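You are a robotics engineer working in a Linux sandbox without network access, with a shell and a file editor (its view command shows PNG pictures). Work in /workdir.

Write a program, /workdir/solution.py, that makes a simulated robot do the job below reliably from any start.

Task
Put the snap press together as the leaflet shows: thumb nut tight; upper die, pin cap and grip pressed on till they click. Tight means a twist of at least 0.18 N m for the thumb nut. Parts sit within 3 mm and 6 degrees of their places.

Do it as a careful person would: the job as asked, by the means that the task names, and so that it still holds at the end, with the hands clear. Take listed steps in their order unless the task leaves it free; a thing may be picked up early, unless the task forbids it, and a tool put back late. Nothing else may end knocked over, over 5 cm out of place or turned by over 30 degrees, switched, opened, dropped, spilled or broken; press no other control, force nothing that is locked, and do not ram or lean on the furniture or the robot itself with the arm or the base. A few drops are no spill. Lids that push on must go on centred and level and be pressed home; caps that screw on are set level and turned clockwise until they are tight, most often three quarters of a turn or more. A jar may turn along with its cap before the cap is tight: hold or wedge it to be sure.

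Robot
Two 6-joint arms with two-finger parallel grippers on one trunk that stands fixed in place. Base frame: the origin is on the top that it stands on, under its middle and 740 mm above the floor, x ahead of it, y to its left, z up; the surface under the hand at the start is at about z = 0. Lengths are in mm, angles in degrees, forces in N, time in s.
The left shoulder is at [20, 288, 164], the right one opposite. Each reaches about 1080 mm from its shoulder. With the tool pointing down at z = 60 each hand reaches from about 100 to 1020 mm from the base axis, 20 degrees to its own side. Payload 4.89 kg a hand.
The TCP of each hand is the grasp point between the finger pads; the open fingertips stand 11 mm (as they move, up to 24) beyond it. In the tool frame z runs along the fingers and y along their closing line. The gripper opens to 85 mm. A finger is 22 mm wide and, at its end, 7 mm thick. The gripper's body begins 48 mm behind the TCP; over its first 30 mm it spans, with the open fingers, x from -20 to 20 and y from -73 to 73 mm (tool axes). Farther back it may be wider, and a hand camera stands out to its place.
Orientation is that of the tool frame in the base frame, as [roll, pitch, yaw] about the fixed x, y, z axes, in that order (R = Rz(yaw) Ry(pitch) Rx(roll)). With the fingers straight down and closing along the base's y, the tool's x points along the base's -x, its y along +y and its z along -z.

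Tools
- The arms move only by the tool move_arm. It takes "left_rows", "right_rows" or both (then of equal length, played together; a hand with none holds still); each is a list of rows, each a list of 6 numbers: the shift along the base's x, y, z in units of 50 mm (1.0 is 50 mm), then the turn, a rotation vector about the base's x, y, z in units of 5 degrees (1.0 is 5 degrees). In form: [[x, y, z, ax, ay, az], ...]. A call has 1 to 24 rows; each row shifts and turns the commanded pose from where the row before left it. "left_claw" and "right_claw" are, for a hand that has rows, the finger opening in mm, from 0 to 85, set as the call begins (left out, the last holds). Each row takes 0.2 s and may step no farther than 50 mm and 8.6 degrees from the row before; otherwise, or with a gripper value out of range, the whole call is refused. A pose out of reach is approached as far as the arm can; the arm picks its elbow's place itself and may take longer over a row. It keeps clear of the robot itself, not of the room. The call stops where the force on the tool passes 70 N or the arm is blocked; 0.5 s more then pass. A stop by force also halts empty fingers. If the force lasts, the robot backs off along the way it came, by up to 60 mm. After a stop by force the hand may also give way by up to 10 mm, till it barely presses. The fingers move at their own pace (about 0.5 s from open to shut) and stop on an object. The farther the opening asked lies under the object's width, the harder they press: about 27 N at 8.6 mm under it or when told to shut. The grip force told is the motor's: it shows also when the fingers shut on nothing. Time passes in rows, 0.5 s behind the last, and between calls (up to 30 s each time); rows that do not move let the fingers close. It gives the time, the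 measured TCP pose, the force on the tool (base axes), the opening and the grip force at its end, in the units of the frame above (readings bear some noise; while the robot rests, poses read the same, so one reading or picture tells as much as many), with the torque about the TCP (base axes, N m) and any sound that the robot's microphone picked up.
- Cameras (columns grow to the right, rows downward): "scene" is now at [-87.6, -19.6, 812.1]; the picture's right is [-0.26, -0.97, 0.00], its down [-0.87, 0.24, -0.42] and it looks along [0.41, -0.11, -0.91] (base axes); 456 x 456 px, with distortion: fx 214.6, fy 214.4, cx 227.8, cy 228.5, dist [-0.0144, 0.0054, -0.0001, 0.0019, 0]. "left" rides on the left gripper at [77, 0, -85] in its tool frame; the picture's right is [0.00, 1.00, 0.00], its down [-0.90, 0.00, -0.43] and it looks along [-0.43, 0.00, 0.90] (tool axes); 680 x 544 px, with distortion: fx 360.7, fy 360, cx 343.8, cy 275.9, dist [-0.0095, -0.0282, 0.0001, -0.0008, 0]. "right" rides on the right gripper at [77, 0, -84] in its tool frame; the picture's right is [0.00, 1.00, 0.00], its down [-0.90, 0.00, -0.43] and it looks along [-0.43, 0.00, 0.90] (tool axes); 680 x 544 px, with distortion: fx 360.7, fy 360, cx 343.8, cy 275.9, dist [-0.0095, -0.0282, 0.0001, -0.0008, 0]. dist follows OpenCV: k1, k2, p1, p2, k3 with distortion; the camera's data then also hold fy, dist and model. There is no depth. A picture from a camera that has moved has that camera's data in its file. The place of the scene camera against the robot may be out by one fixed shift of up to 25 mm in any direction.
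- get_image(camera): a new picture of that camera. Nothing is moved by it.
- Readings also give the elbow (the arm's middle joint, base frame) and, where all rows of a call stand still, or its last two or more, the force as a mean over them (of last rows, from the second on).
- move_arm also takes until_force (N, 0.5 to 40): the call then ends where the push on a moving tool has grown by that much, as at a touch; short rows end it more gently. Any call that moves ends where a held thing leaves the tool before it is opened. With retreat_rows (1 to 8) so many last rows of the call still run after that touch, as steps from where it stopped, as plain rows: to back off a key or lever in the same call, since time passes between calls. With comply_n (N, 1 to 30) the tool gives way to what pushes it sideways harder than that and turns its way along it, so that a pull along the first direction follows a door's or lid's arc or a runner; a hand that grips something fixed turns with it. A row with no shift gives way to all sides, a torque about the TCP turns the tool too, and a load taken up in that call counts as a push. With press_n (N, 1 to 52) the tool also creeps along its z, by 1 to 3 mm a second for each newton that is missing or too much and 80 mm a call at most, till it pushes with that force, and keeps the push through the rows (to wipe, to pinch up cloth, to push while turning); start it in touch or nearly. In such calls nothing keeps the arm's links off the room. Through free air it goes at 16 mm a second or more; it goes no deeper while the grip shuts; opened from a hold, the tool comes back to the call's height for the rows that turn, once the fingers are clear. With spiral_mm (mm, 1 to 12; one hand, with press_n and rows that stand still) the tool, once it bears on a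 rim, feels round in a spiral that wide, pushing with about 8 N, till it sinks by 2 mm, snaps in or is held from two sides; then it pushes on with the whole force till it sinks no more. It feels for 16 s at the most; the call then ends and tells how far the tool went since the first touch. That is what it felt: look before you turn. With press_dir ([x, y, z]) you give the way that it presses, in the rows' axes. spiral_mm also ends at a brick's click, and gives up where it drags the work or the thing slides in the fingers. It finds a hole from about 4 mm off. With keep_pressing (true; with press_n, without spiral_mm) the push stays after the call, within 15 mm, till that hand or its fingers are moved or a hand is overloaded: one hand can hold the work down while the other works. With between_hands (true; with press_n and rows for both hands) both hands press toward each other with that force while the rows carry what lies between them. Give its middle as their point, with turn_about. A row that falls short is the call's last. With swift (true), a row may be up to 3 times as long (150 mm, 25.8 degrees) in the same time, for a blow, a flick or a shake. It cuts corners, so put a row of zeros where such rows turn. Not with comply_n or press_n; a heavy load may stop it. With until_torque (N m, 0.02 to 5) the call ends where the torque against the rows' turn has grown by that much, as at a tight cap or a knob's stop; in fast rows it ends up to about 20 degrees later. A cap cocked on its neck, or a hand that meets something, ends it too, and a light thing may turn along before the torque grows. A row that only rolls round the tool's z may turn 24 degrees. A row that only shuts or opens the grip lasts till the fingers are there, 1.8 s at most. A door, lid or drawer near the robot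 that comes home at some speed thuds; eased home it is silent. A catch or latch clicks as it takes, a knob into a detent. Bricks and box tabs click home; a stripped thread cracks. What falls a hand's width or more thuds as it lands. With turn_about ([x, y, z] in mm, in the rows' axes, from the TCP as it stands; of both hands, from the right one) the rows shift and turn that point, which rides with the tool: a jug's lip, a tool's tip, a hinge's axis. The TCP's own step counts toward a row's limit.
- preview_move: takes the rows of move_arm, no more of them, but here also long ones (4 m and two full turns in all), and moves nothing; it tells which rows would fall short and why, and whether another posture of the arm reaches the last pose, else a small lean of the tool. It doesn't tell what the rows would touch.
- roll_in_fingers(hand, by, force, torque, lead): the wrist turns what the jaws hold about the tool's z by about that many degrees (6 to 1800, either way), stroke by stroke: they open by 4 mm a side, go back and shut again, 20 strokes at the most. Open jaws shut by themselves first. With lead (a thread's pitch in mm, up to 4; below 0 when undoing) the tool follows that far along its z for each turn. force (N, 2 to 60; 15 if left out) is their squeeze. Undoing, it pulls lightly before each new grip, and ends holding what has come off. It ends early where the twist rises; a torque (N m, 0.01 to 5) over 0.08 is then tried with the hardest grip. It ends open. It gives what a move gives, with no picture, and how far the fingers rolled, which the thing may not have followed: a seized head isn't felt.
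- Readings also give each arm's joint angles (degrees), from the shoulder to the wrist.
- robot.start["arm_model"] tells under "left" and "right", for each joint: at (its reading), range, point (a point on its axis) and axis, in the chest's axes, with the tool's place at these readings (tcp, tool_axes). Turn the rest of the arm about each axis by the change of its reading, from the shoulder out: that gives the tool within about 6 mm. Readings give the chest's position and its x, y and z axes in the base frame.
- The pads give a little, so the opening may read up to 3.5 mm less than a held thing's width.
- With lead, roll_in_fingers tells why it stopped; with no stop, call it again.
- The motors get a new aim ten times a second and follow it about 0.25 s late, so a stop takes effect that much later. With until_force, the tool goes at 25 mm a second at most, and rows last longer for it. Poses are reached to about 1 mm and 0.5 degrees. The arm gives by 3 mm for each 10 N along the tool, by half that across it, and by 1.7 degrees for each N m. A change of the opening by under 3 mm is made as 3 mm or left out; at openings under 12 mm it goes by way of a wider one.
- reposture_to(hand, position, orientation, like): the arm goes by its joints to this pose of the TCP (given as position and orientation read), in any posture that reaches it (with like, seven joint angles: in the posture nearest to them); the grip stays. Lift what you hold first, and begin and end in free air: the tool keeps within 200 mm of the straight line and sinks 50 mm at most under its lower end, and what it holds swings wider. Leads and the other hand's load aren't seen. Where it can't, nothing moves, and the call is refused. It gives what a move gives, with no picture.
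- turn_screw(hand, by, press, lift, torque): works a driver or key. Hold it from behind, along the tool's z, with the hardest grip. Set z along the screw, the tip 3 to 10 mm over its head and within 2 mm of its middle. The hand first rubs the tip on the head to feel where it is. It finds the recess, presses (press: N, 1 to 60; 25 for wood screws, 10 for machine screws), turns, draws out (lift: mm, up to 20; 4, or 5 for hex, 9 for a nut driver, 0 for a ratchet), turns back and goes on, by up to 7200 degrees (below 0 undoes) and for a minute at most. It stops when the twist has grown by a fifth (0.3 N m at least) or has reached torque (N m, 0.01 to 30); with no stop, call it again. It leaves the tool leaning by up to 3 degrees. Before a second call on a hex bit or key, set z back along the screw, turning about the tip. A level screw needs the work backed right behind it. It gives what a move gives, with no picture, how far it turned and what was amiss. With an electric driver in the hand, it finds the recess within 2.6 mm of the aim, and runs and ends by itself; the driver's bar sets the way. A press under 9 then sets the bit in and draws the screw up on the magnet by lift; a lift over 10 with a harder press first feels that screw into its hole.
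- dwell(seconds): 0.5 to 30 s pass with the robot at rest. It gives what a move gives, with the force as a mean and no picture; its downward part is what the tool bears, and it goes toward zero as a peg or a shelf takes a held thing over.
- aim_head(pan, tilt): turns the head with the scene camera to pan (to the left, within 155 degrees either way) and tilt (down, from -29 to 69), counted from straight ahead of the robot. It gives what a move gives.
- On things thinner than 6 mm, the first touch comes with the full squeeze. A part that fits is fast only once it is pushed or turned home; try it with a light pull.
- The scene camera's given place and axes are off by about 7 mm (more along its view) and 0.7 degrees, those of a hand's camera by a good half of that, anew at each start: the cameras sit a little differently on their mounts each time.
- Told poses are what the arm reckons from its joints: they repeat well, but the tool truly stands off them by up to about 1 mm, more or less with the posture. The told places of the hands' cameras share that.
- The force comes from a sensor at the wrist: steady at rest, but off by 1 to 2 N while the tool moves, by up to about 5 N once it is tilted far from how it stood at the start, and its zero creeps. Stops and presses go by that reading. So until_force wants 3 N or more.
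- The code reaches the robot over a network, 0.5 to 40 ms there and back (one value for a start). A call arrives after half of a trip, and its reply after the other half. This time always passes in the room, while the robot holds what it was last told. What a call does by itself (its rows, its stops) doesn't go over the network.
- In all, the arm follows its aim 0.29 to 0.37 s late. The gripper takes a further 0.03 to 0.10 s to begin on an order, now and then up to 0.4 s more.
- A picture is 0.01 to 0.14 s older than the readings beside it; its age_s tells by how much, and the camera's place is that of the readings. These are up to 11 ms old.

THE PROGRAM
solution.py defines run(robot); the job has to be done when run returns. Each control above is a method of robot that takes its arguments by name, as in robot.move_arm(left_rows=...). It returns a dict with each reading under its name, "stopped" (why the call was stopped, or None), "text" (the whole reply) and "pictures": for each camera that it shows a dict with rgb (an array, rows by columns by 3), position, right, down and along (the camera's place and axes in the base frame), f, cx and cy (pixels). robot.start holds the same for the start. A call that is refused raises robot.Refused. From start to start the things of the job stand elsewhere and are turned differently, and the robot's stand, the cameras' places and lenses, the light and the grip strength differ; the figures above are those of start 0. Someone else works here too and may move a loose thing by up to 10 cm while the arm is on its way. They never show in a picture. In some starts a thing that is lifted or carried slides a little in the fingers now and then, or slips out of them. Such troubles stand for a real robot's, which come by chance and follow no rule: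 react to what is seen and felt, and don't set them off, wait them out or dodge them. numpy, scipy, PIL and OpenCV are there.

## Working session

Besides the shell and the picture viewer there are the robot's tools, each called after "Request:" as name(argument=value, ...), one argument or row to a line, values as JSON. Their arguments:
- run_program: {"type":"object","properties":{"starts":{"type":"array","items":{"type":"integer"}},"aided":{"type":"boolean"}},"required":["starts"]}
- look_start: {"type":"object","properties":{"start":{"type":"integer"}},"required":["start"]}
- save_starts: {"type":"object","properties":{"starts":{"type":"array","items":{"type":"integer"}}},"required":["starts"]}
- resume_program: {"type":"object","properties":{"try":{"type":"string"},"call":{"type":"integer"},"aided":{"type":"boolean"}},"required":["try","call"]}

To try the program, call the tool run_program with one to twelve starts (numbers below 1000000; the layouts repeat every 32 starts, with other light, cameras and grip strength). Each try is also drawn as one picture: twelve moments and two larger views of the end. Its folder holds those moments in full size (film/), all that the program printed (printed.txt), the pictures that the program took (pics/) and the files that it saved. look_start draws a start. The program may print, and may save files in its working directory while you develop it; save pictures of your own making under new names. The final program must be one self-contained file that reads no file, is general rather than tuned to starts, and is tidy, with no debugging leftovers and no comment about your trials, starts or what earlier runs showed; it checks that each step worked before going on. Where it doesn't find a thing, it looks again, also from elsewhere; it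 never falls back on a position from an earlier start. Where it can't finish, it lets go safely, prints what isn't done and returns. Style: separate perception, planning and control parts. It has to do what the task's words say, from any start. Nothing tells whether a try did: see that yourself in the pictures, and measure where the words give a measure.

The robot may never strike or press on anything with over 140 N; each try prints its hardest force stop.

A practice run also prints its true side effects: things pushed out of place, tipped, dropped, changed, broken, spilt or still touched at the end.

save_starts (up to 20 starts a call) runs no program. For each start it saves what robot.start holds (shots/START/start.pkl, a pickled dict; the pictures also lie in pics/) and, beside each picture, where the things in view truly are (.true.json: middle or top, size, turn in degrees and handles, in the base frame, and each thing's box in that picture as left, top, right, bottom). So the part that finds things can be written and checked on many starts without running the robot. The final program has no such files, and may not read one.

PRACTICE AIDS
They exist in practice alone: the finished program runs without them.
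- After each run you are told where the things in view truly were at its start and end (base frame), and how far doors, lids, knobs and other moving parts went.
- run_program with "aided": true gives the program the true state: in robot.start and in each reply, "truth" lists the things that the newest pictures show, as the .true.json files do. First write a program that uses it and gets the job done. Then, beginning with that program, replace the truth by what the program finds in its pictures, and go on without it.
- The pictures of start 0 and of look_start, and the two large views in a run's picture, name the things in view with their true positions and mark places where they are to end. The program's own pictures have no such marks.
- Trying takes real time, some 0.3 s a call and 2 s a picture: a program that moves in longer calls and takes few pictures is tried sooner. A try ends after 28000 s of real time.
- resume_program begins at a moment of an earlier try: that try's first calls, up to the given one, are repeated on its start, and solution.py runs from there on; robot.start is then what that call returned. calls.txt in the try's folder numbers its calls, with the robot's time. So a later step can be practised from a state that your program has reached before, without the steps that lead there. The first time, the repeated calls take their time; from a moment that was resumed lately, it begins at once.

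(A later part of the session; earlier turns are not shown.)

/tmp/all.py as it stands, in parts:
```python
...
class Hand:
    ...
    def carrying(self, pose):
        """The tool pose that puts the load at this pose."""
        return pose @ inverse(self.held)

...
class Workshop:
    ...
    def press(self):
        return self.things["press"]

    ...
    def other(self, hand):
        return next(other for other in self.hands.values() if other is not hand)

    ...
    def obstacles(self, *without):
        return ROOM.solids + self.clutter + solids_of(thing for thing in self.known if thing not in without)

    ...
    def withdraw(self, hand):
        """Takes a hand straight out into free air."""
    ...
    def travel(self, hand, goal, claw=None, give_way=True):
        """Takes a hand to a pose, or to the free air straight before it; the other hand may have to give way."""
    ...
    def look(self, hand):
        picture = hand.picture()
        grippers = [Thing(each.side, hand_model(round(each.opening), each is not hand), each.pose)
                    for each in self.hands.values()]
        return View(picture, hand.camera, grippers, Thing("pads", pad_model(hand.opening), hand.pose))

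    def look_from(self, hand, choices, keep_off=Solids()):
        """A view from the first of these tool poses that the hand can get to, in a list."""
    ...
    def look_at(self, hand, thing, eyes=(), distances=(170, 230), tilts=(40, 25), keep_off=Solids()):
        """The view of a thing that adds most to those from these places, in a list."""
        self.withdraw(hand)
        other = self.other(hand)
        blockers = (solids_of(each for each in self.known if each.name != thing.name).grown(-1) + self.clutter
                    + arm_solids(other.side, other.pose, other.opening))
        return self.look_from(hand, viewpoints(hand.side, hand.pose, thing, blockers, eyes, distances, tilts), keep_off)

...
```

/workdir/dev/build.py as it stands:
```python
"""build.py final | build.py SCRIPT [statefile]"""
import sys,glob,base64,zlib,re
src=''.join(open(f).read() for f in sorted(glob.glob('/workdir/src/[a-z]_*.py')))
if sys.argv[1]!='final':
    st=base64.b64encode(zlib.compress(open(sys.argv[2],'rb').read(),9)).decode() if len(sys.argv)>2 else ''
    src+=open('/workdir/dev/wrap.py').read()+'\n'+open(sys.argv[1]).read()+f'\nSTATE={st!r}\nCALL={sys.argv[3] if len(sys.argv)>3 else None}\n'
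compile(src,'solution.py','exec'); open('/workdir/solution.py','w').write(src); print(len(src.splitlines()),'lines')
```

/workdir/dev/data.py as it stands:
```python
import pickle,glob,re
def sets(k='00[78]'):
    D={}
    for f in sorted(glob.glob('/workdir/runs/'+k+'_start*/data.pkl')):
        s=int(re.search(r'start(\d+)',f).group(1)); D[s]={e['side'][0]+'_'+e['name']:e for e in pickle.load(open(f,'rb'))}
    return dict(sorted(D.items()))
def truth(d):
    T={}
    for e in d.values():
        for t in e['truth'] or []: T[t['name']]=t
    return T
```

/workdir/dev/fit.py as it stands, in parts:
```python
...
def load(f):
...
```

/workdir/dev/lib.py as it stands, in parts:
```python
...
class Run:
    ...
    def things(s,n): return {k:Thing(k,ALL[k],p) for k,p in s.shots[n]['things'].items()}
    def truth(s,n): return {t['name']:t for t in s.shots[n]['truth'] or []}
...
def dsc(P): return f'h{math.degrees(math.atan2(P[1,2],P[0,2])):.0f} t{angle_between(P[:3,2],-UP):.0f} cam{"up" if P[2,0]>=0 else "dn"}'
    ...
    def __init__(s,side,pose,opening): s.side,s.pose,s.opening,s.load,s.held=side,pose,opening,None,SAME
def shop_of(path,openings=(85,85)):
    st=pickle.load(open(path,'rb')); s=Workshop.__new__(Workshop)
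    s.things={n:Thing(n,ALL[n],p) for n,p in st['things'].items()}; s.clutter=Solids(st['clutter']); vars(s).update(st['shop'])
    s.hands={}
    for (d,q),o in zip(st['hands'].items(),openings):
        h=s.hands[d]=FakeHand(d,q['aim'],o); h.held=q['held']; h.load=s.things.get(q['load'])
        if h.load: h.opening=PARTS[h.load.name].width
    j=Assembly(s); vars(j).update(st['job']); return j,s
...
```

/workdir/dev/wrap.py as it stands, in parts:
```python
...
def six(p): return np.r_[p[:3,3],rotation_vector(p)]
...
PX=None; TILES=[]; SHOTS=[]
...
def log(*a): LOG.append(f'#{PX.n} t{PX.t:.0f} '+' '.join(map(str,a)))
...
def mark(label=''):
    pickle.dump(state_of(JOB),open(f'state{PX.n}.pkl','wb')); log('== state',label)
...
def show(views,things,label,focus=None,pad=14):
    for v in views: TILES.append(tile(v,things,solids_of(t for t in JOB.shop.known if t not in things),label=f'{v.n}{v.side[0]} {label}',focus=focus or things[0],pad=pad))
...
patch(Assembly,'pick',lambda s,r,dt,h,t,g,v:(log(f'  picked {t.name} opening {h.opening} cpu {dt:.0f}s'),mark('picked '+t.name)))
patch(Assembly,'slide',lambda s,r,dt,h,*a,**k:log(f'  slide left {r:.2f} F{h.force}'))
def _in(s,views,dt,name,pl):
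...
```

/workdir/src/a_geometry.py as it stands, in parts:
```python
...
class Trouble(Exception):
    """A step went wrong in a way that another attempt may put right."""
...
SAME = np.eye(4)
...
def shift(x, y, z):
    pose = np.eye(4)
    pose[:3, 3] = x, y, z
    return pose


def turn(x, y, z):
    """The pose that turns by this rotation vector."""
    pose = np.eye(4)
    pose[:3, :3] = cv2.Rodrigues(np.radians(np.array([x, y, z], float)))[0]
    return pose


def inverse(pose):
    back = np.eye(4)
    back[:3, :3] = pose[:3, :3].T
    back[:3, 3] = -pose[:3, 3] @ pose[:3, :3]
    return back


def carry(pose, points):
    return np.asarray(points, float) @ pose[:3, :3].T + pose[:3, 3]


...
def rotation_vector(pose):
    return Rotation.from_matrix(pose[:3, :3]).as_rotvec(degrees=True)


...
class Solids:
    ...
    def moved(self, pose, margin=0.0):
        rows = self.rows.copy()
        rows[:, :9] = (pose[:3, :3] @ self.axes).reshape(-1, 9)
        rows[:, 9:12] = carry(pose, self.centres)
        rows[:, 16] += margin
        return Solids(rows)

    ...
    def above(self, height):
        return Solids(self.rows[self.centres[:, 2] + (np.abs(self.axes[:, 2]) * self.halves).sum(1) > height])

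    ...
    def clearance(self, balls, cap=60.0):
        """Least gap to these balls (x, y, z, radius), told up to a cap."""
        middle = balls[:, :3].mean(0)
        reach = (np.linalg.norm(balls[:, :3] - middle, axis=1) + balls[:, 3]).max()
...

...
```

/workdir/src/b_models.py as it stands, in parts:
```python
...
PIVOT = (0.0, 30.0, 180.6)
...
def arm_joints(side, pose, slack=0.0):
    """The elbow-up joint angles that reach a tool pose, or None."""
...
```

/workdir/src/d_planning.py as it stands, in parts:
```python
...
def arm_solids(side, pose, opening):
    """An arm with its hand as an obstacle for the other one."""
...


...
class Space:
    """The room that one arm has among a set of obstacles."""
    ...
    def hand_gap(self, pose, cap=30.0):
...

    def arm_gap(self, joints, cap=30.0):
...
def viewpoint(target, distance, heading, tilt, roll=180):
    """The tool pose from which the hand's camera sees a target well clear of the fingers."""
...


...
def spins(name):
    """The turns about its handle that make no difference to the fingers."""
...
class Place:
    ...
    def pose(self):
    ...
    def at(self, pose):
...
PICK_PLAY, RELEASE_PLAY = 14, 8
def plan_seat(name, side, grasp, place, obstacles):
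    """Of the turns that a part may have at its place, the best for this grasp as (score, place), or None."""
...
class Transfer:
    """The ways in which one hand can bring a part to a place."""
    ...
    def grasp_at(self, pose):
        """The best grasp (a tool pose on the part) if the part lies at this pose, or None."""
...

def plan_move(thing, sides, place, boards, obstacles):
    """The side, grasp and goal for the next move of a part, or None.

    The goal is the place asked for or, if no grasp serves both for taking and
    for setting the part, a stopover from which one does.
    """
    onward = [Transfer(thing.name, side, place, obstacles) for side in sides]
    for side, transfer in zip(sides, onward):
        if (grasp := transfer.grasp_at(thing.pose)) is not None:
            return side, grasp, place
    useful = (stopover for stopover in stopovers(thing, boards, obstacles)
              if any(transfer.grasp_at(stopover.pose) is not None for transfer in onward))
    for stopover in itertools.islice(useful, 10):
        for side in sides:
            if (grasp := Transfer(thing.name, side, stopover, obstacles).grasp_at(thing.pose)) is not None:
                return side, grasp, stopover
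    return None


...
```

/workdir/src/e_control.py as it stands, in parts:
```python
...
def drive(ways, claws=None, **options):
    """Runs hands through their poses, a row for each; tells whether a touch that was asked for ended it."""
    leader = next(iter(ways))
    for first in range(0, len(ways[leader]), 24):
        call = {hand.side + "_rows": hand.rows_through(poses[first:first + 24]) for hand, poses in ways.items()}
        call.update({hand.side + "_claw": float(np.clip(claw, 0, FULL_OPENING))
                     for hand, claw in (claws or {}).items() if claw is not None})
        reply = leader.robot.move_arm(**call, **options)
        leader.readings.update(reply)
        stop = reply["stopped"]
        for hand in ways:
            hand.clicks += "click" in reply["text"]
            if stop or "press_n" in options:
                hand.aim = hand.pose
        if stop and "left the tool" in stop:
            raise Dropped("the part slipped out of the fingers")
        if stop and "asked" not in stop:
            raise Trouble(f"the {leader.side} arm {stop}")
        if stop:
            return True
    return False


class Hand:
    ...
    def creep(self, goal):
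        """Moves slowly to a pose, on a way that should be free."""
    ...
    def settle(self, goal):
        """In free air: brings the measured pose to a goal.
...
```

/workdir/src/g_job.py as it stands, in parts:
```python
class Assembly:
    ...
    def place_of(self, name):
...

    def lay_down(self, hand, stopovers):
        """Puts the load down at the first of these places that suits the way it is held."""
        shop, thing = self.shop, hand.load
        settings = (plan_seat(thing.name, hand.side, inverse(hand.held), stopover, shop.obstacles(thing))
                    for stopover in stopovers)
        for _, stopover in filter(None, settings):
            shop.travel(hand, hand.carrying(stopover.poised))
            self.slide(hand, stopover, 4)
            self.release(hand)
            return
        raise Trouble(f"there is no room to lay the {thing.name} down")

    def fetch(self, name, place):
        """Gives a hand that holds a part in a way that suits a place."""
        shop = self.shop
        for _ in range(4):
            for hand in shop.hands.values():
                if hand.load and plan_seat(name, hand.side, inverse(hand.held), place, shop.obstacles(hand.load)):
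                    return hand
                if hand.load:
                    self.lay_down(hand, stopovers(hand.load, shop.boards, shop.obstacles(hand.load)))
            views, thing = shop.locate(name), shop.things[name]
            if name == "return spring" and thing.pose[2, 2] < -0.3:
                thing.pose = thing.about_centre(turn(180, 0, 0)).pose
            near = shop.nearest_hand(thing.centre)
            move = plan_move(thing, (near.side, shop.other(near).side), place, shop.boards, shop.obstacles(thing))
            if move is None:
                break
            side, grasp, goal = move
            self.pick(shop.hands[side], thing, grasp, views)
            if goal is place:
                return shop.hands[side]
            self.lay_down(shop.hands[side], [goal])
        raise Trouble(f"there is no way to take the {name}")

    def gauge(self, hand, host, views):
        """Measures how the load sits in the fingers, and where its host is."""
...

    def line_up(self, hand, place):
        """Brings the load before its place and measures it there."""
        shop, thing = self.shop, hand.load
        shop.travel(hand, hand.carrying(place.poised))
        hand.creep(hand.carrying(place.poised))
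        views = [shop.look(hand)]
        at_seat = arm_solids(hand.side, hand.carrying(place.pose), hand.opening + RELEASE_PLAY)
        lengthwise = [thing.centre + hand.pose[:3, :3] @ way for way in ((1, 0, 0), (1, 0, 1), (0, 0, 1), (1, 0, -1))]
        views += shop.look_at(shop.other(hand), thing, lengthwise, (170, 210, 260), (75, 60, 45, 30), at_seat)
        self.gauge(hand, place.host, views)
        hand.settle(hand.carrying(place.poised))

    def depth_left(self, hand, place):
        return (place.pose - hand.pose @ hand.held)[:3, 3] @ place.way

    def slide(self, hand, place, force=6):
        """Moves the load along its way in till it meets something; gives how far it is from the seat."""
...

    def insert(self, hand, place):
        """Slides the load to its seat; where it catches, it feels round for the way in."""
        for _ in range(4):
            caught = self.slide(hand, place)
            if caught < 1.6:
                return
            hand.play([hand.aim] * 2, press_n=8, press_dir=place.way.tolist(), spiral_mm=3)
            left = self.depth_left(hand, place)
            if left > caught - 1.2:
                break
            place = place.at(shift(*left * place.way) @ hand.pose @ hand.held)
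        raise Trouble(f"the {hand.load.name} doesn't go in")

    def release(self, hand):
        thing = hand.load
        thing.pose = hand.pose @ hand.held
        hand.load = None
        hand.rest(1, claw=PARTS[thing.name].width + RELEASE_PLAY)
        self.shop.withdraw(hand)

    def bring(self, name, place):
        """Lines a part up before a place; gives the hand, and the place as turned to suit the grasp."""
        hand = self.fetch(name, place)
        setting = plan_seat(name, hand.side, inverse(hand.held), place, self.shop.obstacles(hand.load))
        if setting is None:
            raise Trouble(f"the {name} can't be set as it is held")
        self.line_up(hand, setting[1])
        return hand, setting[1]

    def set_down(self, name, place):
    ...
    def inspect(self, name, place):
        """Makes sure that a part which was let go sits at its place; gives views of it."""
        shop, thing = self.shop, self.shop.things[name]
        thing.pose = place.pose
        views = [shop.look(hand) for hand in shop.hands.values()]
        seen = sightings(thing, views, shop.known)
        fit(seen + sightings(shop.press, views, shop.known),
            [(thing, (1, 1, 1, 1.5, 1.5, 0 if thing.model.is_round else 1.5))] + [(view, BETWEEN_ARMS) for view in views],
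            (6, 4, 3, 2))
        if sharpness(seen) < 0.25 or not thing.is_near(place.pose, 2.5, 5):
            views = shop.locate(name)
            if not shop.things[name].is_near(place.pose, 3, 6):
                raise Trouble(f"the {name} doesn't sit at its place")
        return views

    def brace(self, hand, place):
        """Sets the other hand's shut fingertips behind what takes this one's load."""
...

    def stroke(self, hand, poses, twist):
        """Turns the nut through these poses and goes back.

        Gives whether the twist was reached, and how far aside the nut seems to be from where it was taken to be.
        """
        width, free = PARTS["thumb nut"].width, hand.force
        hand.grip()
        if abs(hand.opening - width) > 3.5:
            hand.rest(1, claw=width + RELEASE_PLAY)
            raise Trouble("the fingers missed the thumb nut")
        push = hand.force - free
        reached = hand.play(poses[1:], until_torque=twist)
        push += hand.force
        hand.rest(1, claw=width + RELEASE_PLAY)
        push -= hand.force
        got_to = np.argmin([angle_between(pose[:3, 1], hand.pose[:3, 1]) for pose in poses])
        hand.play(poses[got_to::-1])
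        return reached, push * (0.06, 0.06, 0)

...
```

```bash
cd /workdir; python3 - <<'E'
import re
p='src/e_control.py'; s=open(p).read()
s=s.replace('''            hand.clicks += "click" in reply["text"]\n''','''            hand.clicks += any(sound in str(reply.get("heard")) for sound in ("click", "snap"))\n''')
open(p,'w').write(s)
p='src/g_job.py'; s=open(p).read()
s=s.replace('''    def insert(self, hand, place):
        """Slides the load to its seat; where it catches, it feels round for the way in."""
        for _ in range(4):
            caught = self.slide(hand, place)
            if caught < 1.6:''','''    def insert(self, hand, place, short=1.6):
        """Slides the load to within so much of its seat; where it catches, it feels round for the way in."""
        for _ in range(4):
            caught = self.slide(hand, place)
            if caught < short:''')
s=s.replace('''    def stroke(self, hand, poses, twist):''','''    def press_home(self, hand, place):
        """Pushes the load on against the other hand till it clicks."""
        helper, way = self.shop.other(hand), place.way
        stay, free, clicks = helper.pose, hand.force, hand.clicks
        self.insert(hand, place, 3.5)
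        while hand.clicks == clicks:
            if (free - hand.force) @ way > 36 or self.depth_left(hand, place) < -4:
                raise Trouble(f"the {hand.load.name} doesn't click")
            yielded = (helper.pose - stay)[:3, 3] @ way
            drive({hand: [shift(*way) @ hand.aim] * 3, helper: [shift(*-(0.5 + yielded) * way) @ helper.aim] * 3})
        drive({hand: [hand.pose] * 2, helper: [shift(*share * way) @ stay for share in (0, 3)]})

    def push_on(self, name):
        hand, place = self.bring(name, self.place_of(name))
        self.brace(hand, place)
        self.press_home(hand, place)
        self.release(hand)
        self.shop.withdraw(self.shop.other(hand))
        self.inspect(name, place)

    def stroke(self, hand, poses, twist):''')
open(p,'w').write(s)
E
cat > dev/s/s10.py <<'E'
def script(job,shop):
    h=shop.hands['left']; pl=job.place_of('upper die'); pl=plan_seat('upper die','left',inverse(h.held),pl,shop.obstacles(h.load))[1]
    PX.verbose=1
    job.press_home(h,pl); job.release(h); shop.withdraw(shop.other(h)); PX.verbose=0
    job.inspect('upper die',pl); shop.mounted.append('upper die'); mark('die done')
    job.set_down('press lever',job.place_of('press lever')); shop.mounted.append('press lever'); mark('lever done')
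    log(PX.truth['press lever'],PX.truth['ram'])
E
python3 dev/build.py dev/s/s10.py runs/031_start5/state507.pkl; python3 -c "
import pickle;print(pickle.load(open('runs/031_start5/state507.pkl','rb'))['shop'])"
```

```text
2207 lines
{'mounted': ['press board', 'edge guide', 'thumb nut', 'lower die', 'guide bushing', 'return spring', 'ram']}
```

Request:
resume_program(
  try="031_start5",
  call=507,
  aided=true,
)

```text
start 5: the program ran to its end; ended at 973 s after 0 calls; force stops 0; side effects: sp ram is still touched; sp punch is still touched; picture: runs/032_start5/film.png
truly, at the start (base frame, mm): lower die middle [388.0, 224.0, 31.0], turned 93.0 degrees; edge guide middle [357.0, -256.0, 29.0], turned 2.0 degrees; guide bushing middle [257.0, 258.0, 27.0], turned 147.0 degrees; return spring middle [301.0, 205.0, 21.0], turned 13.0 degrees; ram middle [383.0, 314.0, 53.0], turned 93.0 degrees; press lever middle [431.0, -233.0, 40.0], turned -88.0 degrees; pivot pin middle [275.0, -183.0, 34.0], turned 92.0 degrees; thumb nut middle [216.0, 399.0, 8.0], turned 38.0 degrees; upper die middle [268.0, 218.0, 16.0], turned 93.0 degrees; pin cap middle [313.0, -258.0, 15.0], turned 156.0 degrees; lever grip middle [316.0, -399.0, 12.0], turned 115.0 degrees; press leaflet middle [585.0, -240.0, 133.0], turned -90.0 degrees; small neck band middle [500.0, 347.0, 2.0], its own corners [[465.0, 268.0, 1.0], [531.0, 267.0, 1.0], [534.0, 268.0, 2.0], [468.0, 268.0, 3.0]], 56% lying open; lever board middle [357.0, -251.0, 15.0], turned -88.0 degrees; press frame middle [330.0, 30.0, 98.0], turned -90.0 degrees; small parts board middle [325.0, 266.0, 15.0], turned -87.0 degrees
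truly, at the end (base frame, mm): lower die middle [330.0, -5.0, 44.0], turned 50.0 degrees; edge guide middle [325.0, 36.0, 41.0], turned -90.0 degrees; guide bushing middle [330.0, -5.0, 121.0], turned 112.0 degrees; return spring middle [330.0, -5.0, 147.0], turned -16.0 degrees; ram middle [330.0, -4.0, 125.0], turned 50.0 degrees; press lever middle [432.0, -231.0, 40.0], turned -88.0 degrees; pivot pin middle [275.0, -183.0, 34.0], turned 93.0 degrees; thumb nut middle [260.0, 35.0, 42.0], turned -142.0 degrees; pin cap middle [315.0, -257.0, 15.0], turned 157.0 degrees; lever grip middle [316.0, -399.0, 12.0], turned 115.0 degrees; press frame middle [330.0, 30.0, 98.0], turned -90.0 degrees; lever board middle [358.0, -249.0, 15.0], turned -87.0 degrees; small parts board middle [326.0, 266.0, 15.0], turned -87.0 degrees; press leaflet middle [585.0, -240.0, 133.0], turned -90.0 degrees; small neck band middle [500.0, 347.0, 2.0], its own corners [[465.0, 268.0, 1.0], [531.0, 267.0, 1.0], [534.0, 268.0, 2.0], [468.0, 268.0, 3.0]], 56% lying open
TypeError("'NoneType' object is not subscriptable")
```

```bash
cd /workdir; cat > /tmp/t21.py <<'E'
exec(open('/workdir/dev/lib.py').read())
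job,shop=shop_of('/workdir/runs/031_start5/state507.pkl')
h=shop.hands['left']; pl=job.place_of('upper die'); print(list(pl.helpers))
ob=shop.obstacles(h.load); g=inverse(h.held)
S=Space('left',ob,14,8); S2=Space('left',ob+pl.helpers['left'],14,8)
for s in spins('upper die'):
    P=pl.pose@s@g; j=arm_joints('left',P)
    if j is None: continue
    print(dsc(P),[round(float(S.hand_gap(shift(0,0,-d)@P)),1) for d in(0,4,8.5)],[round(float(S2.hand_gap(shift(0,0,-d)@P)),1) for d in(0,4,8.5)],round(S.arm_gap(j),1),round(S2.arm_gap(j),1),j.round())
E
python3 /tmp/t21.py
```

```text
['right', 'left']
h170 t49 camdn [-2.7, -2.7, -2.7] [-2.7, -2.7, -2.7] 20.4 4.6 [  33.   34.   87.   74.   73. -165.]
h160 t49 camdn [-4.5, -4.5, -4.5] [-4.5, -4.5, -4.5] 28.9 3.6 [  36.   36.   82.   70.   78. -170.]
h110 t49 camdn [1.0, 2.9, 1.3] [1.0, 2.9, 1.3] 30.0 -64.2 [ 50.  39.  77.  69. 105. 167.]
h100 t49 camdn [1.0, 2.9, 1.2] [1.0, 2.9, 1.2] 30.0 -87.7 [ 53.  38.  79.  72. 110. 161.]
h90 t49 camdn [1.0, 2.9, 1.2] [1.0, 2.9, 1.2] 30.0 -100.5 [ 55.  37.  82.  76. 116. 156.]
h80 t49 camdn [1.0, 2.9, 1.2] [1.0, 2.9, 1.2] 30.0 -104.3 [ 58.  35.  87.  81. 121. 149.]
h70 t49 camdn [1.0, 2.9, 1.3] [1.0, 2.9, 1.3] 30.0 -85.4 [ 60.  32.  92.  87. 126. 142.]
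h60 t49 camdn [1.0, 2.9, 1.3] [1.0, 2.9, 1.3] 30.0 -72.3 [ 62.  30.  98.  96. 130. 133.]
h50 t49 camdn [1.0, 2.9, 1.3] [1.0, 2.9, 1.3] 30.0 -66.1 [ 64.  27. 104. 106. 134. 123.]
h40 t49 camdn [1.0, 2.9, 1.3] [1.0, 2.9, 1.3] 30.0 -36.1 [ 65.  25. 111. 119. 137. 112.]
h30 t49 camdn [1.0, 2.9, 1.2] [1.0, 2.9, 1.2] 30.0 -20.5 [ 65.  23. 117. 134. 139.  98.]
h20 t49 camdn [1.0, 2.9, 1.2] [1.0, 2.9, 1.2] 19.9 8.4 [ 65.  22. 124. 151. 139.  83.]
h10 t49 camdn [1.0, 2.9, 1.2] [1.0, 2.9, 1.2] 22.1 22.1 [ 65.  22. 129. 168. 137.  67.]
h-0 t49 camdn [1.0, 2.9, 1.2] [1.0, 2.9, 1.2] 19.6 19.6 [ 63.  22. 134. 184. 132.  52.]
h-10 t49 camdn [0.9, 2.9, 1.3] [0.9, 2.9, 1.3] 30.0 30.0 [ 60.  23. 138. 198. 125.  38.]
h-20 t49 camdn [-3.4, -3.4, -3.4] [-3.4, -3.4, -3.4] 30.0 30.0 [ 56.  23. 143. 209. 116.  25.]
h-30 t49 camdn [-11.5, -11.5, -10.4] [-11.5, -11.5, -10.4] 30.0 30.0 [ 50.  23. 146. 216. 105.  13.]
h-40 t49 camdn [-19.3, -19.3, -18.0] [-19.3, -19.3, -18.0] 30.0 30.0 [ 43.  22. 149. 221.  92.   2.]
h-50 t49 camdn [-23.1, -23.1, -23.1] [-23.1, -23.1, -23.1] 30.0 30.0 [ 36.  22. 151. 221.  79.  -9.]
h-60 t49 camdn [-16.7, -16.0, -14.6] [-16.7, -16.0, -14.6] 21.6 21.6 [ 29.  20. 152. 217.  67. -21.]
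h-70 t49 camdn [-18.5, -16.7, -17.5] [-18.5, -16.7, -17.5] 14.1 14.1 [ 23.  18. 152. 208.  57. -35.]
h-80 t49 camdn [-22.0, -22.8, -26.0] [-22.0, -22.8, -26.0] 11.7 11.7 [ 19.  15. 150. 195.  49. -50.]
h-90 t49 camdn [-17.7, -17.7, -17.7] [-17.7, -17.7, -17.7] 13.6 13.6 [ 17.  12. 147. 177.  44. -66.]
h-100 t49 camdn [-22.8, -22.8, -25.2] [-22.8, -22.8, -25.2] 11.8 11.8 [ 16.  10. 142. 159.  41. -82.]
h-110 t49 camdn [-17.7, -16.8, -17.4] [-17.7, -16.8, -17.4] 14.4 14.4 [ 15.  10. 137. 141.  41. -97.]
h-120 t49 camdn [-16.8, -16.0, -15.3] [-16.8, -16.0, -15.3] 22.2 22.2 [  16.   12.  130.  126.   43. -111.]
h-130 t49 camdn [-22.3, -22.3, -22.6] [-22.3, -22.3, -22.6] 30.0 30.0 [  18.   15.  123.  114.   46. -122.]
h-140 t49 camdn [-18.5, -18.5, -17.3] [-18.5, -18.5, -17.3] 30.0 30.0 [  20.   18.  116.  104.   49. -132.]
h-150 t49 camdn [-11.0, -11.0, -10.4] [-11.0, -11.0, -10.4] 30.0 30.0 [  22.   22.  109.   95.   54. -140.]
h-160 t49 camdn [-2.6, -2.6, -2.6] [-2.6, -2.6, -2.6] 30.0 23.1 [  24.   25.  103.   88.   58. -148.]
h-170 t49 camdn [1.0, 2.9, 2.1] [1.0, 2.9, 2.1] 30.0 17.8 [  27.   28.   97.   82.   63. -154.]
h180 t49 camdn [1.0, 2.9, 2.0] [1.0, 2.9, 2.0] 20.6 9.0 [  30.   31.   91.   77.   68. -160.]
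```

View /workdir/runs/031_start5/film.png

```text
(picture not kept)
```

```bash
cd /workdir; python3 - <<'E'
p='src/d_planning.py'; s=open(p).read()
s=s.replace('''def plan_move(thing, sides, place, boards, obstacles):''','''def rested(thing, obstacles):
    """The pose of a thing when it is set exactly on what it is close above."""
    gap = obstacles.clearance(thing.balls)
    return shift(0, 0, -gap) @ thing.pose if abs(gap) < 2 else thing.pose


def plan_move(thing, sides, place, boards, obstacles):''')
s=s.replace('''transfer.grasp_at(thing.pose)) is not None:
            return side, grasp, place''','''transfer.grasp_at(lies)) is not None:
            return side, grasp, place''')
s=s.replace('''    onward = [Transfer(thing.name, side, place, obstacles) for side in sides]
''','''    lies, onward = rested(thing, obstacles), [Transfer(thing.name, side, place, obstacles) for side in sides]
''')
s=s.replace('''transfer.grasp_at(stopover.pose) is not None for transfer in onward))''','''transfer.grasp_at(rested(thing.at(stopover.pose), obstacles)) is not None for transfer in onward))''')
s=s.replace('''obstacles).grasp_at(thing.pose)) is not None:''','''obstacles).grasp_at(lies)) is not None:''')
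open(p,'w').write(s)
p='src/g_job.py'; s=open(p).read()
s=s.replace('''    def lay_down(self, hand, stopovers):
        """Puts the load down at the first of these places that suits the way it is held."""
        shop, thing = self.shop, hand.load
        settings = (plan_seat(thing.name, hand.side, inverse(hand.held), stopover, shop.obstacles(thing))
                    for stopover in stopovers)
        for _, stopover in filter(None, settings):
            shop.travel(hand, hand.carrying(stopover.poised))
            self.slide(hand, stopover, 4)
            self.release(hand)
            return
        raise Trouble(f"there is no room to lay the {thing.name} down")
''','''    def suited(self, hand, place):
        """A place as turned to suit the way the load is held, or None if there is no such turn."""
        obstacles = self.shop.obstacles(hand.load).moved(SAME, 1)
        setting = plan_seat(hand.load.name, hand.side, inverse(hand.held), place, obstacles)
        return setting and setting[1]

    def lay_down(self, hand, stopovers):
        """Puts the load down at the first of these places that suits the way it is held."""
        for stopover in filter(None, (self.suited(hand, stopover) for stopover in stopovers)):
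            self.shop.travel(hand, hand.carrying(stopover.poised))
            self.slide(hand, stopover, 4)
            self.release(hand)
            return
        raise Trouble(f"there is no room to lay the {hand.load.name} down")
''')
s=s.replace('''if hand.load and plan_seat(name, hand.side, inverse(hand.held), place, shop.obstacles(hand.load)):''','''if hand.load and self.suited(hand, place):''')
s=s.replace('''        setting = plan_seat(name, hand.side, inverse(hand.held), place, self.shop.obstacles(hand.load))
        if setting is None:
            raise Trouble(f"the {name} can't be set as it is held")
        self.line_up(hand, setting[1])
        return hand, setting[1]
''','''        place = self.suited(hand, place)
        if place is None:
            raise Trouble(f"the {name} can't be set as it is held")
        self.line_up(hand, place)
        return hand, place
''')
open(p,'w').write(s)
E
sed -i "s/pl=plan_seat('upper die','left',inverse(h.held),pl,shop.obstacles(h.load))\[1\]/pl=job.suited(h,pl); log(dsc(h.carrying(pl.pose)))/" dev/s/s10.py
cat > /tmp/t22.py <<'E'
exec(open('/workdir/dev/lib.py').read())
job,shop=shop_of('/workdir/runs/031_start5/state507.pkl')
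h=shop.hands['left']; pl=job.suited(h,job.place_of('upper die')); print(dsc(h.carrying(pl.pose)),dsc(h.pose))
E
python3 /tmp/t22.py; python3 /tmp/t20.py 0
```

```text
upper die left small board [250. 257.  16.] tip r,h 1.3 7.0 slant 140 h173 t40 camup h48 t50 camdn [2.2, 1.5, 9.5] 32.0
upper die left ram [330.  -5.  86.] tip r,h 2.7 15.5 slant 130 h48 t40 camup h-170 t50 camdn [2.8, 1.6, 2.4] 12.5
     brace h-55 t0 camup
press lever right press [330.  60. 181.] tip r,h 53.5 -8.0 slant 0 h1 t0 camup h29 t0 camdn [12.2, 2.7, 26.9] 0.4
pivot pin right press [357.  60. 181.] tip r,h 7.0 53.5 slant 60 h142 t60 camup h-0 t30 camdn [22.9, 2.1, 30.0] 2.4
pin cap right pivot pin [347.  60. 181.] tip r,h 7.2 7.5 slant 40 h130 t37 camdn h172 t51 camup [1.2, 2.3, 9.3] 5.8
     brace h-10 t73 camdn
lever grip right press lever [330. -53. 184.] tip r,h 5.7 41.0 slant 100 h-124 t18 camup h-107 t36 camup [1.2, 6.5, 30.0] 8.5
     brace h-100 t97 camupTraceback (most recent call last):
  File "/tmp/t22.py", line 3, in <module>
    h=shop.hands['left']; pl=job.suited(h,job.place_of('upper die')); print(dsc(h.carrying(pl.pose)),dsc(h.pose))
                                                                                ^^^^^^^^^^
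AttributeError: 'FakeHand' object has no attribute 'carrying'
```

```bash
cd /workdir; sed -i 's/^def shop_of/    def carrying(s,p): return p@inverse(s.held)\ndef shop_of/' dev/lib.py; python3 /tmp/t22.py; python3 dev/build.py dev/s/s10.py runs/031_start5/state507.pkl
```

```text
h-170 t49 camdn h-170 t49 camdn
2216 lines
```

Request:
resume_program(
  try="031_start5",
  call=507,
  aided=true,
)

```text
start 5: the program ran to its end; ended at 1044 s after 46 calls; force stops 0; side effects: sp lever is still touched; picture: runs/033_start5/film.png
truly, at the start (base frame, mm): lower die middle [388.0, 224.0, 31.0], turned 93.0 degrees; edge guide middle [357.0, -256.0, 29.0], turned 2.0 degrees; guide bushing middle [257.0, 258.0, 27.0], turned 147.0 degrees; return spring middle [301.0, 205.0, 21.0], turned 13.0 degrees; ram middle [383.0, 314.0, 53.0], turned 93.0 degrees; press lever middle [431.0, -233.0, 40.0], turned -88.0 degrees; pivot pin middle [275.0, -183.0, 34.0], turned 92.0 degrees; thumb nut middle [216.0, 399.0, 8.0], turned 38.0 degrees; upper die middle [268.0, 218.0, 16.0], turned 93.0 degrees; pin cap middle [313.0, -258.0, 15.0], turned 156.0 degrees; lever grip middle [316.0, -399.0, 12.0], turned 115.0 degrees; press leaflet middle [585.0, -240.0, 133.0], turned -90.0 degrees; small neck band middle [500.0, 347.0, 2.0], its own corners [[465.0, 268.0, 1.0], [531.0, 267.0, 1.0], [534.0, 268.0, 2.0], [468.0, 268.0, 3.0]], 56% lying open; lever board middle [357.0, -251.0, 15.0], turned -88.0 degrees; press frame middle [330.0, 30.0, 98.0], turned -90.0 degrees; small parts board middle [325.0, 266.0, 15.0], turned -87.0 degrees
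truly, at the end (base frame, mm): lower die middle [330.0, -5.0, 44.0], turned 50.0 degrees; edge guide middle [325.0, 36.0, 41.0], turned -90.0 degrees; guide bushing middle [330.0, -4.0, 121.0], turned 111.0 degrees; return spring middle [330.0, -4.0, 147.0], turned -17.0 degrees; ram middle [330.0, -4.0, 125.0], turned 49.0 degrees; press lever middle [329.0, -10.0, 192.0], turned -90.0 degrees; pivot pin middle [275.0, -183.0, 34.0], turned 93.0 degrees; thumb nut middle [260.0, 35.0, 42.0], turned -142.0 degrees; upper die middle [330.0, -4.0, 78.0], turned 142.0 degrees; pin cap middle [315.0, -257.0, 15.0], turned 157.0 degrees; lever grip middle [316.0, -399.0, 12.0], turned 115.0 degrees; press frame middle [330.0, 30.0, 98.0], turned -90.0 degrees; lever board middle [358.0, -249.0, 15.0], turned -87.0 degrees; small parts board middle [326.0, 266.0, 15.0], turned -87.0 degrees; press leaflet middle [585.0, -240.0, 133.0], turned -90.0 degrees; small neck band middle [500.0, 347.0, 2.0], its own corners [[465.0, 268.0, 1.0], [531.0, 267.0, 1.0], [534.0, 268.0, 2.0], [468.0, 268.0, 3.0]], 56% lying open
Trouble('the right arm stopped in row 2 (right hand): it sank and bears again, or is held from two sides; the commanded pose is now the measured one')
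```

```bash
cd /workdir; cut -c1-330 runs/033_start5/log.txt
```

```text
#507 t973 h-170 t49 camdn
#508 t975    [move_arm] {'until_force': 6} l:p[349.2  -0.3  86.4] F[ 0.2 -0.6 -0.5] T[ 0.06 -0.18  0.09] o13.7 g44.1 stop=stopped in row 5 (left hand): ASKED 
#508 t975   slide left 0.17 F[ 0.2 -0.6 -0.5]
#509 t977    [move_arm] {} l:p[348.9  -0.3  85.9] F[ 0.2 -0.4 -4.9] T[ 0.06 -0.28  0.1 ] o13.7 g43.3 r:p[329.8  -4.4 195.1] F[0.6 0.4 3.7] T[-0.1   0.13  0.03] o0.0 g35.6 stop= 
#510 t978    [move_arm] {} l:p[349.4  -0.3  86. ] F[ 0.1 -0.6 -7.6] T[ 0.09 -0.31  0.08] o13.7 g43.9 r:p[329.9  -4.3 195. ] F[ 0.3 -0.2  6.8] T[-0.13  0.15  0.03] o0.0 g33.9 stop= 
#511 t979    [move_arm] {} l:p[348.4  -0.3  86.4] F[  0.3  -0.2 -11.9] T[ 0.07 -0.44  0.12] o13.7 g43.8 r:p[330.5  -4.1 194.7] F[ 0.2 -0.5 11.2] T[-0.16  0.12  0.04] o0.0 g35.3 stop= 
#512 t980    [move_arm] {} l:p[348.7  -0.5  86.9] F[  1.6  -0.4 -14.6] T[ 0.08 -0.39  0.11] o13.7 g43.7 r:p[329.7  -4.  194.4] F[ 0.4 -1.1 13.6] T[-0.16  0.29  0.03] o0.0 g33.6 stop= {'heard': 'snap'}
#513 t981    [move_arm] {} l:p[348.6  -0.6  86.9] F[-0.1 -0.8  0. ] T[ 0.08 -0.2   0.07] o13.7 g44.0 r:p[329.7  -4.  197.9] F[ 1.1  0.4 -1.1] T[-0.01  0.14  0.02] o0.0 g35.3 stop= 
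#514 t982    [move_arm] {'left_claw': 22.0} l:p[348.8  -0.6  86.7] F[ 1.  -0.3  0.6] T[ 0.02 -0.17  0.09] o22.8 g0.1 stop= 
#515 t985    [move_arm] {} l:p[418.9  11.6  87. ] F[-0.7 -0.4  1.8] T[ 0.03 -0.27  0.14] o22.8 g0.1 stop= 
#516 t986    [move_arm] {} r:p[329.5  -4.2 218.1] F[ 1.3  0.6 -1.1] T[-0.04  0.17  0.02] o0.0 g35.7 stop= 
#520 t988   inspect [0.49, 0.49, 0.0] off [-0.33  0.25 -0.36] upper die c[329.64  -3.67  78.13] ax[-0. -0. -1.] err[-0.36  0.33  0.13] tilt 180
#520 t988 == state die done
#526 t997   search 0.69 press lever c[ 432.71 -206.14   27.58] ax[-0.  0.  1.] err[  0.71  24.86 -12.42] tilt 65 3s
#526 t997   plan right to press tip r8.0 h53.5 pick h-29 t0 camup 0s
#530 t1008   follow 0.68 d[-0.79 -0.16  0.5 ] press lever c[ 431.92 -206.29   28.08] ax[-0.  0.  1.] err[ -0.08  24.71 -11.92] tilt 65
#536 t1016   follow 0.67 d[0.04 0.11 0.18] press lever c[ 431.96 -206.18   28.26] ax[-0.  0.  1.] err[ -0.04  24.82 -11.74] tilt 65
#541 t1023   picked press lever opening 13.9 cpu 0s
#541 t1023 == state picked press lever
#548 t1032   press [0.45, 0.73] [331.4   30.26   0.27  -0.     0.01  -0.98] [330.0, 30.0, 98.0]
#548 t1032   gauge 0.68 h45 t0 camdn views 2 d[ 0.1  -0.58 -0.08] r[-0.46 -0.13 -0.07] slack [0. 0. 0.] [ 0.27 -0.11 -1.1 ] press lever c[329.53  15.89 211.98] ax[ 0.01 -0.    1.  ] err[  0.53  24.89 -11.02] tilt 65 | host [0. 0. 0.]
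#552 t1038    [move_arm] {'until_force': 6} r:p[330.7   8.1 222.1] F[ 1.1  0.1 -2.1] T[0.05 0.1  0.02] o13.9 g44.1 stop=stopped in row 5 (right hand): ASKED 
#552 t1038   slide left 25.22 F[ 1.1  0.1 -2.1]
#553 t1044    [move_arm] {'press_n': 8, 'press_dir': [-0.00024984786841947406, -5.03648017841626e-05, -0.9999999675196819], 'spiral_mm': 3} r:p[329.3   6.6 196.1] F[ 1.1  0.4 -2.2] T[-0.02  0.17  0.03] o13.9 g44.0 stop=stopped in row 2 (right hand): it sank and bears again, or is held from two sides; the commanded pose is now th
#553 t1044     ["right joints allow a turn about the tool's z of: [220.0, -120.0]", 'the right tool went since the first touch: [-1.0, -1.2, -25.5]', 'stopped in row 2 (right hand): it sank and bears again, or is held from two sides; the commanded pose is now the measured one']
#553 t1044 ~^^^^^^^^^^^^^^
  File "solution.py", line 2212, in script
    job.set_down('press lever',job.place_of('press lever')); shop.mounted.append('press lever'); mark('lever done')
    ~~~~~~~~~~~~^^^^^^^^^^^^^^^^^^^^^^^^^^^^^^^^^^^^^^^^^^^
  File "solution.py", line 1974, in set_down
    self.insert(hand, place)
    ~~~~~~~~~~~^^^^^^^^^^^^^
  File "solution.py", line 1949, in insert
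    hand.play([hand.aim] * 2, press_n=8, press_dir=place.way.tolist(), spiral_mm=3)
    ~~~~~~~~~^^^^^^^^^^^^^^^^^^^^^^^^^^^^^^^^^^^^^^^^^^^^^^^^^^^^^^^^^^^^^^^^^^^^^^
  File "solution.py", line 1541, in play
    return drive({self: poses}, {self: claw}, **options)
  File "solution.py", line 1486, in drive
    raise Trouble(f"the {leader.side} arm {stop}")
<run_path>.Trouble: the right arm stopped in row 2 (right hand): it sank and bears again, or is held from two sides; the commanded pose is now the measured one

#553 t1044 end
```

View /workdir/runs/033_start5/tiles0.jpg

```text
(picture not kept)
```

```bash
cd /workdir; python3 - <<'E'
p='src/e_control.py'; s=open(p).read()
s=s.replace('''        if stop and "asked" not in stop:''','''        if stop and "asked" not in stop and "spiral_mm" not in options:''')
open(p,'w').write(s)
p='src/g_job.py'; s=open(p).read()
old=s[s.index('    def line_up('):s.index('    def depth_left(')]
new='''    def measure(self, hand, place):
        """Has both hands look at the load by its place."""
        shop, thing = self.shop, hand.load
        views = [shop.look(hand)]
        at_seat = arm_solids(hand.side, hand.carrying(place.pose), hand.opening + RELEASE_PLAY)
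        eyes = [thing.centre + hand.pose[:3, :3] @ way for way in ((1, 0, 0), (1, 0, 1), (0, 0, 1), (1, 0, -1))]
        for _ in range(2):
            views += shop.look_at(shop.other(hand), thing, eyes, (170, 210, 260), (75, 60, 45, 30), at_seat)
            eyes = [views[-1].eye]
        self.gauge(hand, place.host, views)

    def line_up(self, hand, place):
        """Brings the load before its place and measures it there."""
        self.shop.travel(hand, hand.carrying(place.poised))
        hand.creep(hand.carrying(place.poised))
        self.measure(hand, place)
        hand.settle(hand.carrying(place.poised))

'''
s=s.replace(old,new)
open(p,'w').write(s)
E
cat > dev/s/s11.py <<'E'
def script(job,shop):
    h=shop.hands['right']; pl=job.suited(h,job.place_of('press lever')); job.line_up(h,pl)
    PX.verbose=1
    job.insert(h,pl); log('off',six(inverse(pl.pose)@h.pose@h.held)); mark('inserted'); PX.verbose=0
    job.measure(h,pl); log('off',six(inverse(pl.pose)@h.pose@h.held))
    job.release(h); job.inspect('press lever',pl); mark('lever done'); log('off',six(inverse(pl.pose)@shop.things['press lever'].pose))
    log(PX.truth['press lever'],PX.truth['ram'])
    t=shop.things['press lever']; o=shop.other(h)
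    for hd in (o,h):
        vs=shop.look_from(hd,[viewpoint(carry(shop.press.pose,PIVOT),d,hh,tl,r) for d in(130,160,200) for tl in (88,80,70) for hh in((180,) if hd is o else (0,)) for r in(0,180)])
        show(vs,[t,shop.press],'side',pad=0)
E
python3 dev/build.py dev/s/s11.py runs/033_start5/state541.pkl
```

```text
2226 lines
```

Request:
resume_program(
  try="033_start5",
  call=541,
  aided=true,
)

```text
start 5: the program ran to its end; ended at 1097 s after 40 calls; force stops 0; side effects: none; picture: runs/034_start5/film.png
truly, at the start (base frame, mm): lower die middle [388.0, 224.0, 31.0], turned 93.0 degrees; edge guide middle [357.0, -256.0, 29.0], turned 2.0 degrees; guide bushing middle [257.0, 258.0, 27.0], turned 147.0 degrees; return spring middle [301.0, 205.0, 21.0], turned 13.0 degrees; ram middle [383.0, 314.0, 53.0], turned 93.0 degrees; press lever middle [431.0, -233.0, 40.0], turned -88.0 degrees; pivot pin middle [275.0, -183.0, 34.0], turned 92.0 degrees; thumb nut middle [216.0, 399.0, 8.0], turned 38.0 degrees; upper die middle [268.0, 218.0, 16.0], turned 93.0 degrees; pin cap middle [313.0, -258.0, 15.0], turned 156.0 degrees; lever grip middle [316.0, -399.0, 12.0], turned 115.0 degrees; press leaflet middle [585.0, -240.0, 133.0], turned -90.0 degrees; small neck band middle [500.0, 347.0, 2.0], its own corners [[465.0, 268.0, 1.0], [531.0, 267.0, 1.0], [534.0, 268.0, 2.0], [468.0, 268.0, 3.0]], 56% lying open; lever board middle [357.0, -251.0, 15.0], turned -88.0 degrees; press frame middle [330.0, 30.0, 98.0], turned -90.0 degrees; small parts board middle [325.0, 266.0, 15.0], turned -87.0 degrees
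truly, at the end (base frame, mm): lower die middle [330.0, -5.0, 44.0], turned 50.0 degrees; edge guide middle [325.0, 36.0, 41.0], turned -90.0 degrees; guide bushing middle [330.0, -5.0, 121.0], turned 111.0 degrees; return spring middle [330.0, -5.0, 147.0], turned -17.0 degrees; ram middle [330.0, -4.0, 125.0], turned 50.0 degrees; press lever middle [333.0, -16.0, 192.0], turned -88.0 degrees; pivot pin middle [275.0, -183.0, 34.0], turned 93.0 degrees; thumb nut middle [260.0, 35.0, 42.0], turned -142.0 degrees; upper die middle [330.0, -4.0, 78.0], turned 142.0 degrees; lever grip middle [316.0, -399.0, 12.0], turned 115.0 degrees; press frame middle [330.0, 30.0, 98.0], turned -90.0 degrees; small parts board middle [326.0, 266.0, 15.0], turned -87.0 degrees; lever board middle [358.0, -249.0, 15.0], turned -87.0 degrees; small neck band middle [500.0, 347.0, 2.0], its own corners [[465.0, 268.0, 1.0], [531.0, 267.0, 1.0], [534.0, 268.0, 2.0], [468.0, 268.0, 3.0]], 56% lying open; press leaflet middle [585.0, -240.0, 133.0], turned -90.0 degrees
```

```bash
cd /workdir; cut -c1-330 runs/034_start5/log.txt
```

```text
#552 t1038   press [0.43, 0.72, 0.65] [330.74  30.41   0.21  -0.01   0.01  -0.11] [330.0, 30.0, 98.0]
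#552 t1038   gauge 0.67 h45 t0 camdn views 3 d[-0.66 -0.52 -0.13] r[-0.47 -0.12 -0.08] slack [0. 0. 0.] [ 0.01 -0.1  -1.06] [ 0.93 -0.12 -0.1 ] press lever c[329.88  16.65 211.93] ax[ 0.01 -0.    1.  ] err[  0.88  25.65 -11.07] tilt 65 | host [0. 0. 0.]
#556 t1045    [move_arm] {'until_force': 6} r:p[330.5   7.1 221.5] F[ 1.   0.3 -2.4] T[-0.02  0.16  0.04] o13.9 g43.9 stop=stopped in row 5 (right hand): ASKED 
#556 t1045   slide left 24.90 F[ 1.   0.3 -2.4]
#557 t1059    [move_arm] {'press_n': 8, 'press_dir': [-0.00010192434913808066, -0.0002501805922634244, -0.9999999635105162], 'spiral_mm': 3} r:p[332.    0.8 196.1] F[ 2.4  1.2 -2.6] T[-0.04  0.11 -0.09] o13.9 g43.3 stop=stopped in row 2 (right hand): it sank and bears again, or is held from two sides; the commanded pose is now t
#557 t1059     ["right joints allow a turn about the tool's z of: [220.0, -120.0]", 'the right tool went since the first touch: [1.5, -6.5, -0.1]', 'stopped in row 2 (right hand): it sank and bears again, or is held from two sides; the commanded pose is now the measured one']
#558 t1060    [move_arm] {'until_force': 6} r:p[332.2   0.7 196. ] F[ 1.2 -0.2  1.9] T[-0.08  0.18 -0.03] o13.9 g44.0 stop= 
#558 t1060   slide left -1.17 F[ 1.2 -0.2  1.9]
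#558 t1060 off [-0.28 -6.29 -1.17 -0.49  0.05  2.59]
#558 t1060 == state inserted
#568 t1076   press [0.55, 0.57, 0.63] [330.82  30.36   0.11  -0.04  -0.04   0.02] [330.0, 30.0, 98.0]
#568 t1076   gauge 0.60 h-57 t1 camup views 3 d[ 0.07  0.06 -0.15] r[-0.12 -0.69  0.01] slack [0. 0. 0.] [-0.16 -0.23 -1.24] [ 0.88 -0.23  0.34] press lever c[332.51   9.23 180.19] ax[ 0.01 -0.    1.  ] err[ -0.49  25.23 -10.81] tilt 65 | host [0. 0. 0.]
#568 t1076 off [-0.04 -6.28 -0.36  0.21  0.33  2.36]
#574 t1082   inspect [0.31, 0.3, 0.3] off [ 1.04  0.14 -0.07] press lever c[331.74  15.62 180.65] ax[ 0. -0.  1.] err[ -1.26  31.62 -11.35] tilt 65
#574 t1082 == state lever done
#574 t1082 off [0.82 0.14 0.1  0.21 0.27 0.28]
#574 t1082 {'name': 'press lever', 'centre': [333.0, -16.0, 192.0], 'size': [69.0, 14.0, 172.0], 'yaw': -88.0, 'tilt': 65, 'foot_top_z': [124.0, 259.0]} {'name': 'ram', 'centre': [330.0, -4.0, 125.0], 'size': [25.0, 25.0, 90.0], 'yaw': 50.0, 'tilt': 180, 'foot_top_z': [80.0, 170.0]}
#581 t1097 end
```

View /workdir/runs/034_start5/tiles0.jpg

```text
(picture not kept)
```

```bash
cd /workdir; python3 - <<'E'
p='src/g_job.py'; s=open(p).read()
s=s.replace('''        shop, thing = self.shop, self.shop.things[name]
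        thing.pose = place.pose
        views = [shop.look(hand)''','''        shop, thing = self.shop, self.shop.things[name]
        views = [shop.look(hand)''')
s=s.replace('''    def release(self, hand):''','''    def insert_lever(self, hand, place):
        """Lowers the lever into the fork; where it catches on a cheek, it tries a little to the side."""
        for aside in (0, 0.9, -0.9, 1.8, -1.8):
            tried = place.at(place.pose @ shift(aside, 0, 0))
            hand.settle(hand.carrying(tried.poised))
            if self.slide(hand, tried) < 1.6:
                return
        raise Trouble("the press lever doesn't go in")

    def release(self, hand):''')
open(p,'w').write(s)
p='dev/wrap.py'; s=open(p).read()
s=s.replace("""lambda s,r,dt,h,*a,**k:log(f'  slide left {r:.2f} F{h.force}'))""","""lambda s,r,dt,h,pl,*a,**k:log(f'  slide left {r:.2f} F{h.force} off',np.r_[(h.pose@h.held-pl.pose)[:3,3],rotation_vector(h.pose@h.held@inverse(pl.pose))]))""")
open(p,'w').write(s)
E
cat > dev/s/s11.py <<'E'
def script(job,shop):
    h=shop.hands['right']; pl=job.suited(h,job.place_of('press lever')); job.line_up(h,pl)
    job.insert_lever(h,pl); mark('inserted')
    job.release(h); job.inspect('press lever',pl); shop.mounted.append('press lever'); mark('lever done'); log('off',six(inverse(pl.pose)@shop.things['press lever'].pose))
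    log(PX.truth['press lever'],PX.truth['ram'])
    h,pl=job.bring('pivot pin',job.place_of('pivot pin')); mark('pin poised'); PX.verbose=1
    job.insert(h,pl); PX.verbose=0; job.release(h); job.inspect('pivot pin',pl); shop.mounted.append('pivot pin'); mark('pin done')
E
python3 dev/build.py dev/s/s11.py runs/033_start5/state541.pkl
```

```text
2230 lines
```

Request:
resume_program(
  try="033_start5",
  call=541,
  aided=true,
)

```text
start 5: the program ran to its end; ended at 1119 s after 60 calls; force stops 0; side effects: none; picture: runs/035_start5/film.png
truly, at the start (base frame, mm): lower die middle [388.0, 224.0, 31.0], turned 93.0 degrees; edge guide middle [357.0, -256.0, 29.0], turned 2.0 degrees; guide bushing middle [257.0, 258.0, 27.0], turned 147.0 degrees; return spring middle [301.0, 205.0, 21.0], turned 13.0 degrees; ram middle [383.0, 314.0, 53.0], turned 93.0 degrees; press lever middle [431.0, -233.0, 40.0], turned -88.0 degrees; pivot pin middle [275.0, -183.0, 34.0], turned 92.0 degrees; thumb nut middle [216.0, 399.0, 8.0], turned 38.0 degrees; upper die middle [268.0, 218.0, 16.0], turned 93.0 degrees; pin cap middle [313.0, -258.0, 15.0], turned 156.0 degrees; lever grip middle [316.0, -399.0, 12.0], turned 115.0 degrees; press leaflet middle [585.0, -240.0, 133.0], turned -90.0 degrees; small neck band middle [500.0, 347.0, 2.0], its own corners [[465.0, 268.0, 1.0], [531.0, 267.0, 1.0], [534.0, 268.0, 2.0], [468.0, 268.0, 3.0]], 56% lying open; lever board middle [357.0, -251.0, 15.0], turned -88.0 degrees; press frame middle [330.0, 30.0, 98.0], turned -90.0 degrees; small parts board middle [325.0, 266.0, 15.0], turned -87.0 degrees
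truly, at the end (base frame, mm): lower die middle [330.0, -5.0, 44.0], turned 50.0 degrees; edge guide middle [325.0, 36.0, 41.0], turned -90.0 degrees; guide bushing middle [330.0, -4.0, 121.0], turned 111.0 degrees; return spring middle [330.0, -4.0, 147.0], turned -17.0 degrees; ram middle [330.0, -4.0, 125.0], turned 49.0 degrees; press lever middle [330.0, -10.0, 192.0], turned -90.0 degrees; pivot pin middle [328.0, 61.0, 180.0], turned 89.0 degrees; thumb nut middle [260.0, 35.0, 42.0], turned -142.0 degrees; upper die middle [330.0, -4.0, 78.0], turned 142.0 degrees; pin cap middle [315.0, -257.0, 15.0], turned 157.0 degrees; press frame middle [330.0, 30.0, 98.0], turned -90.0 degrees; small parts board middle [326.0, 266.0, 15.0], turned -87.0 degrees; lever board middle [358.0, -249.0, 15.0], turned -87.0 degrees; small neck band middle [500.0, 347.0, 2.0], its own corners [[465.0, 268.0, 1.0], [531.0, 267.0, 1.0], [534.0, 268.0, 2.0], [468.0, 268.0, 3.0]], 56% lying open; press leaflet middle [585.0, -240.0, 133.0], turned -90.0 degrees
```

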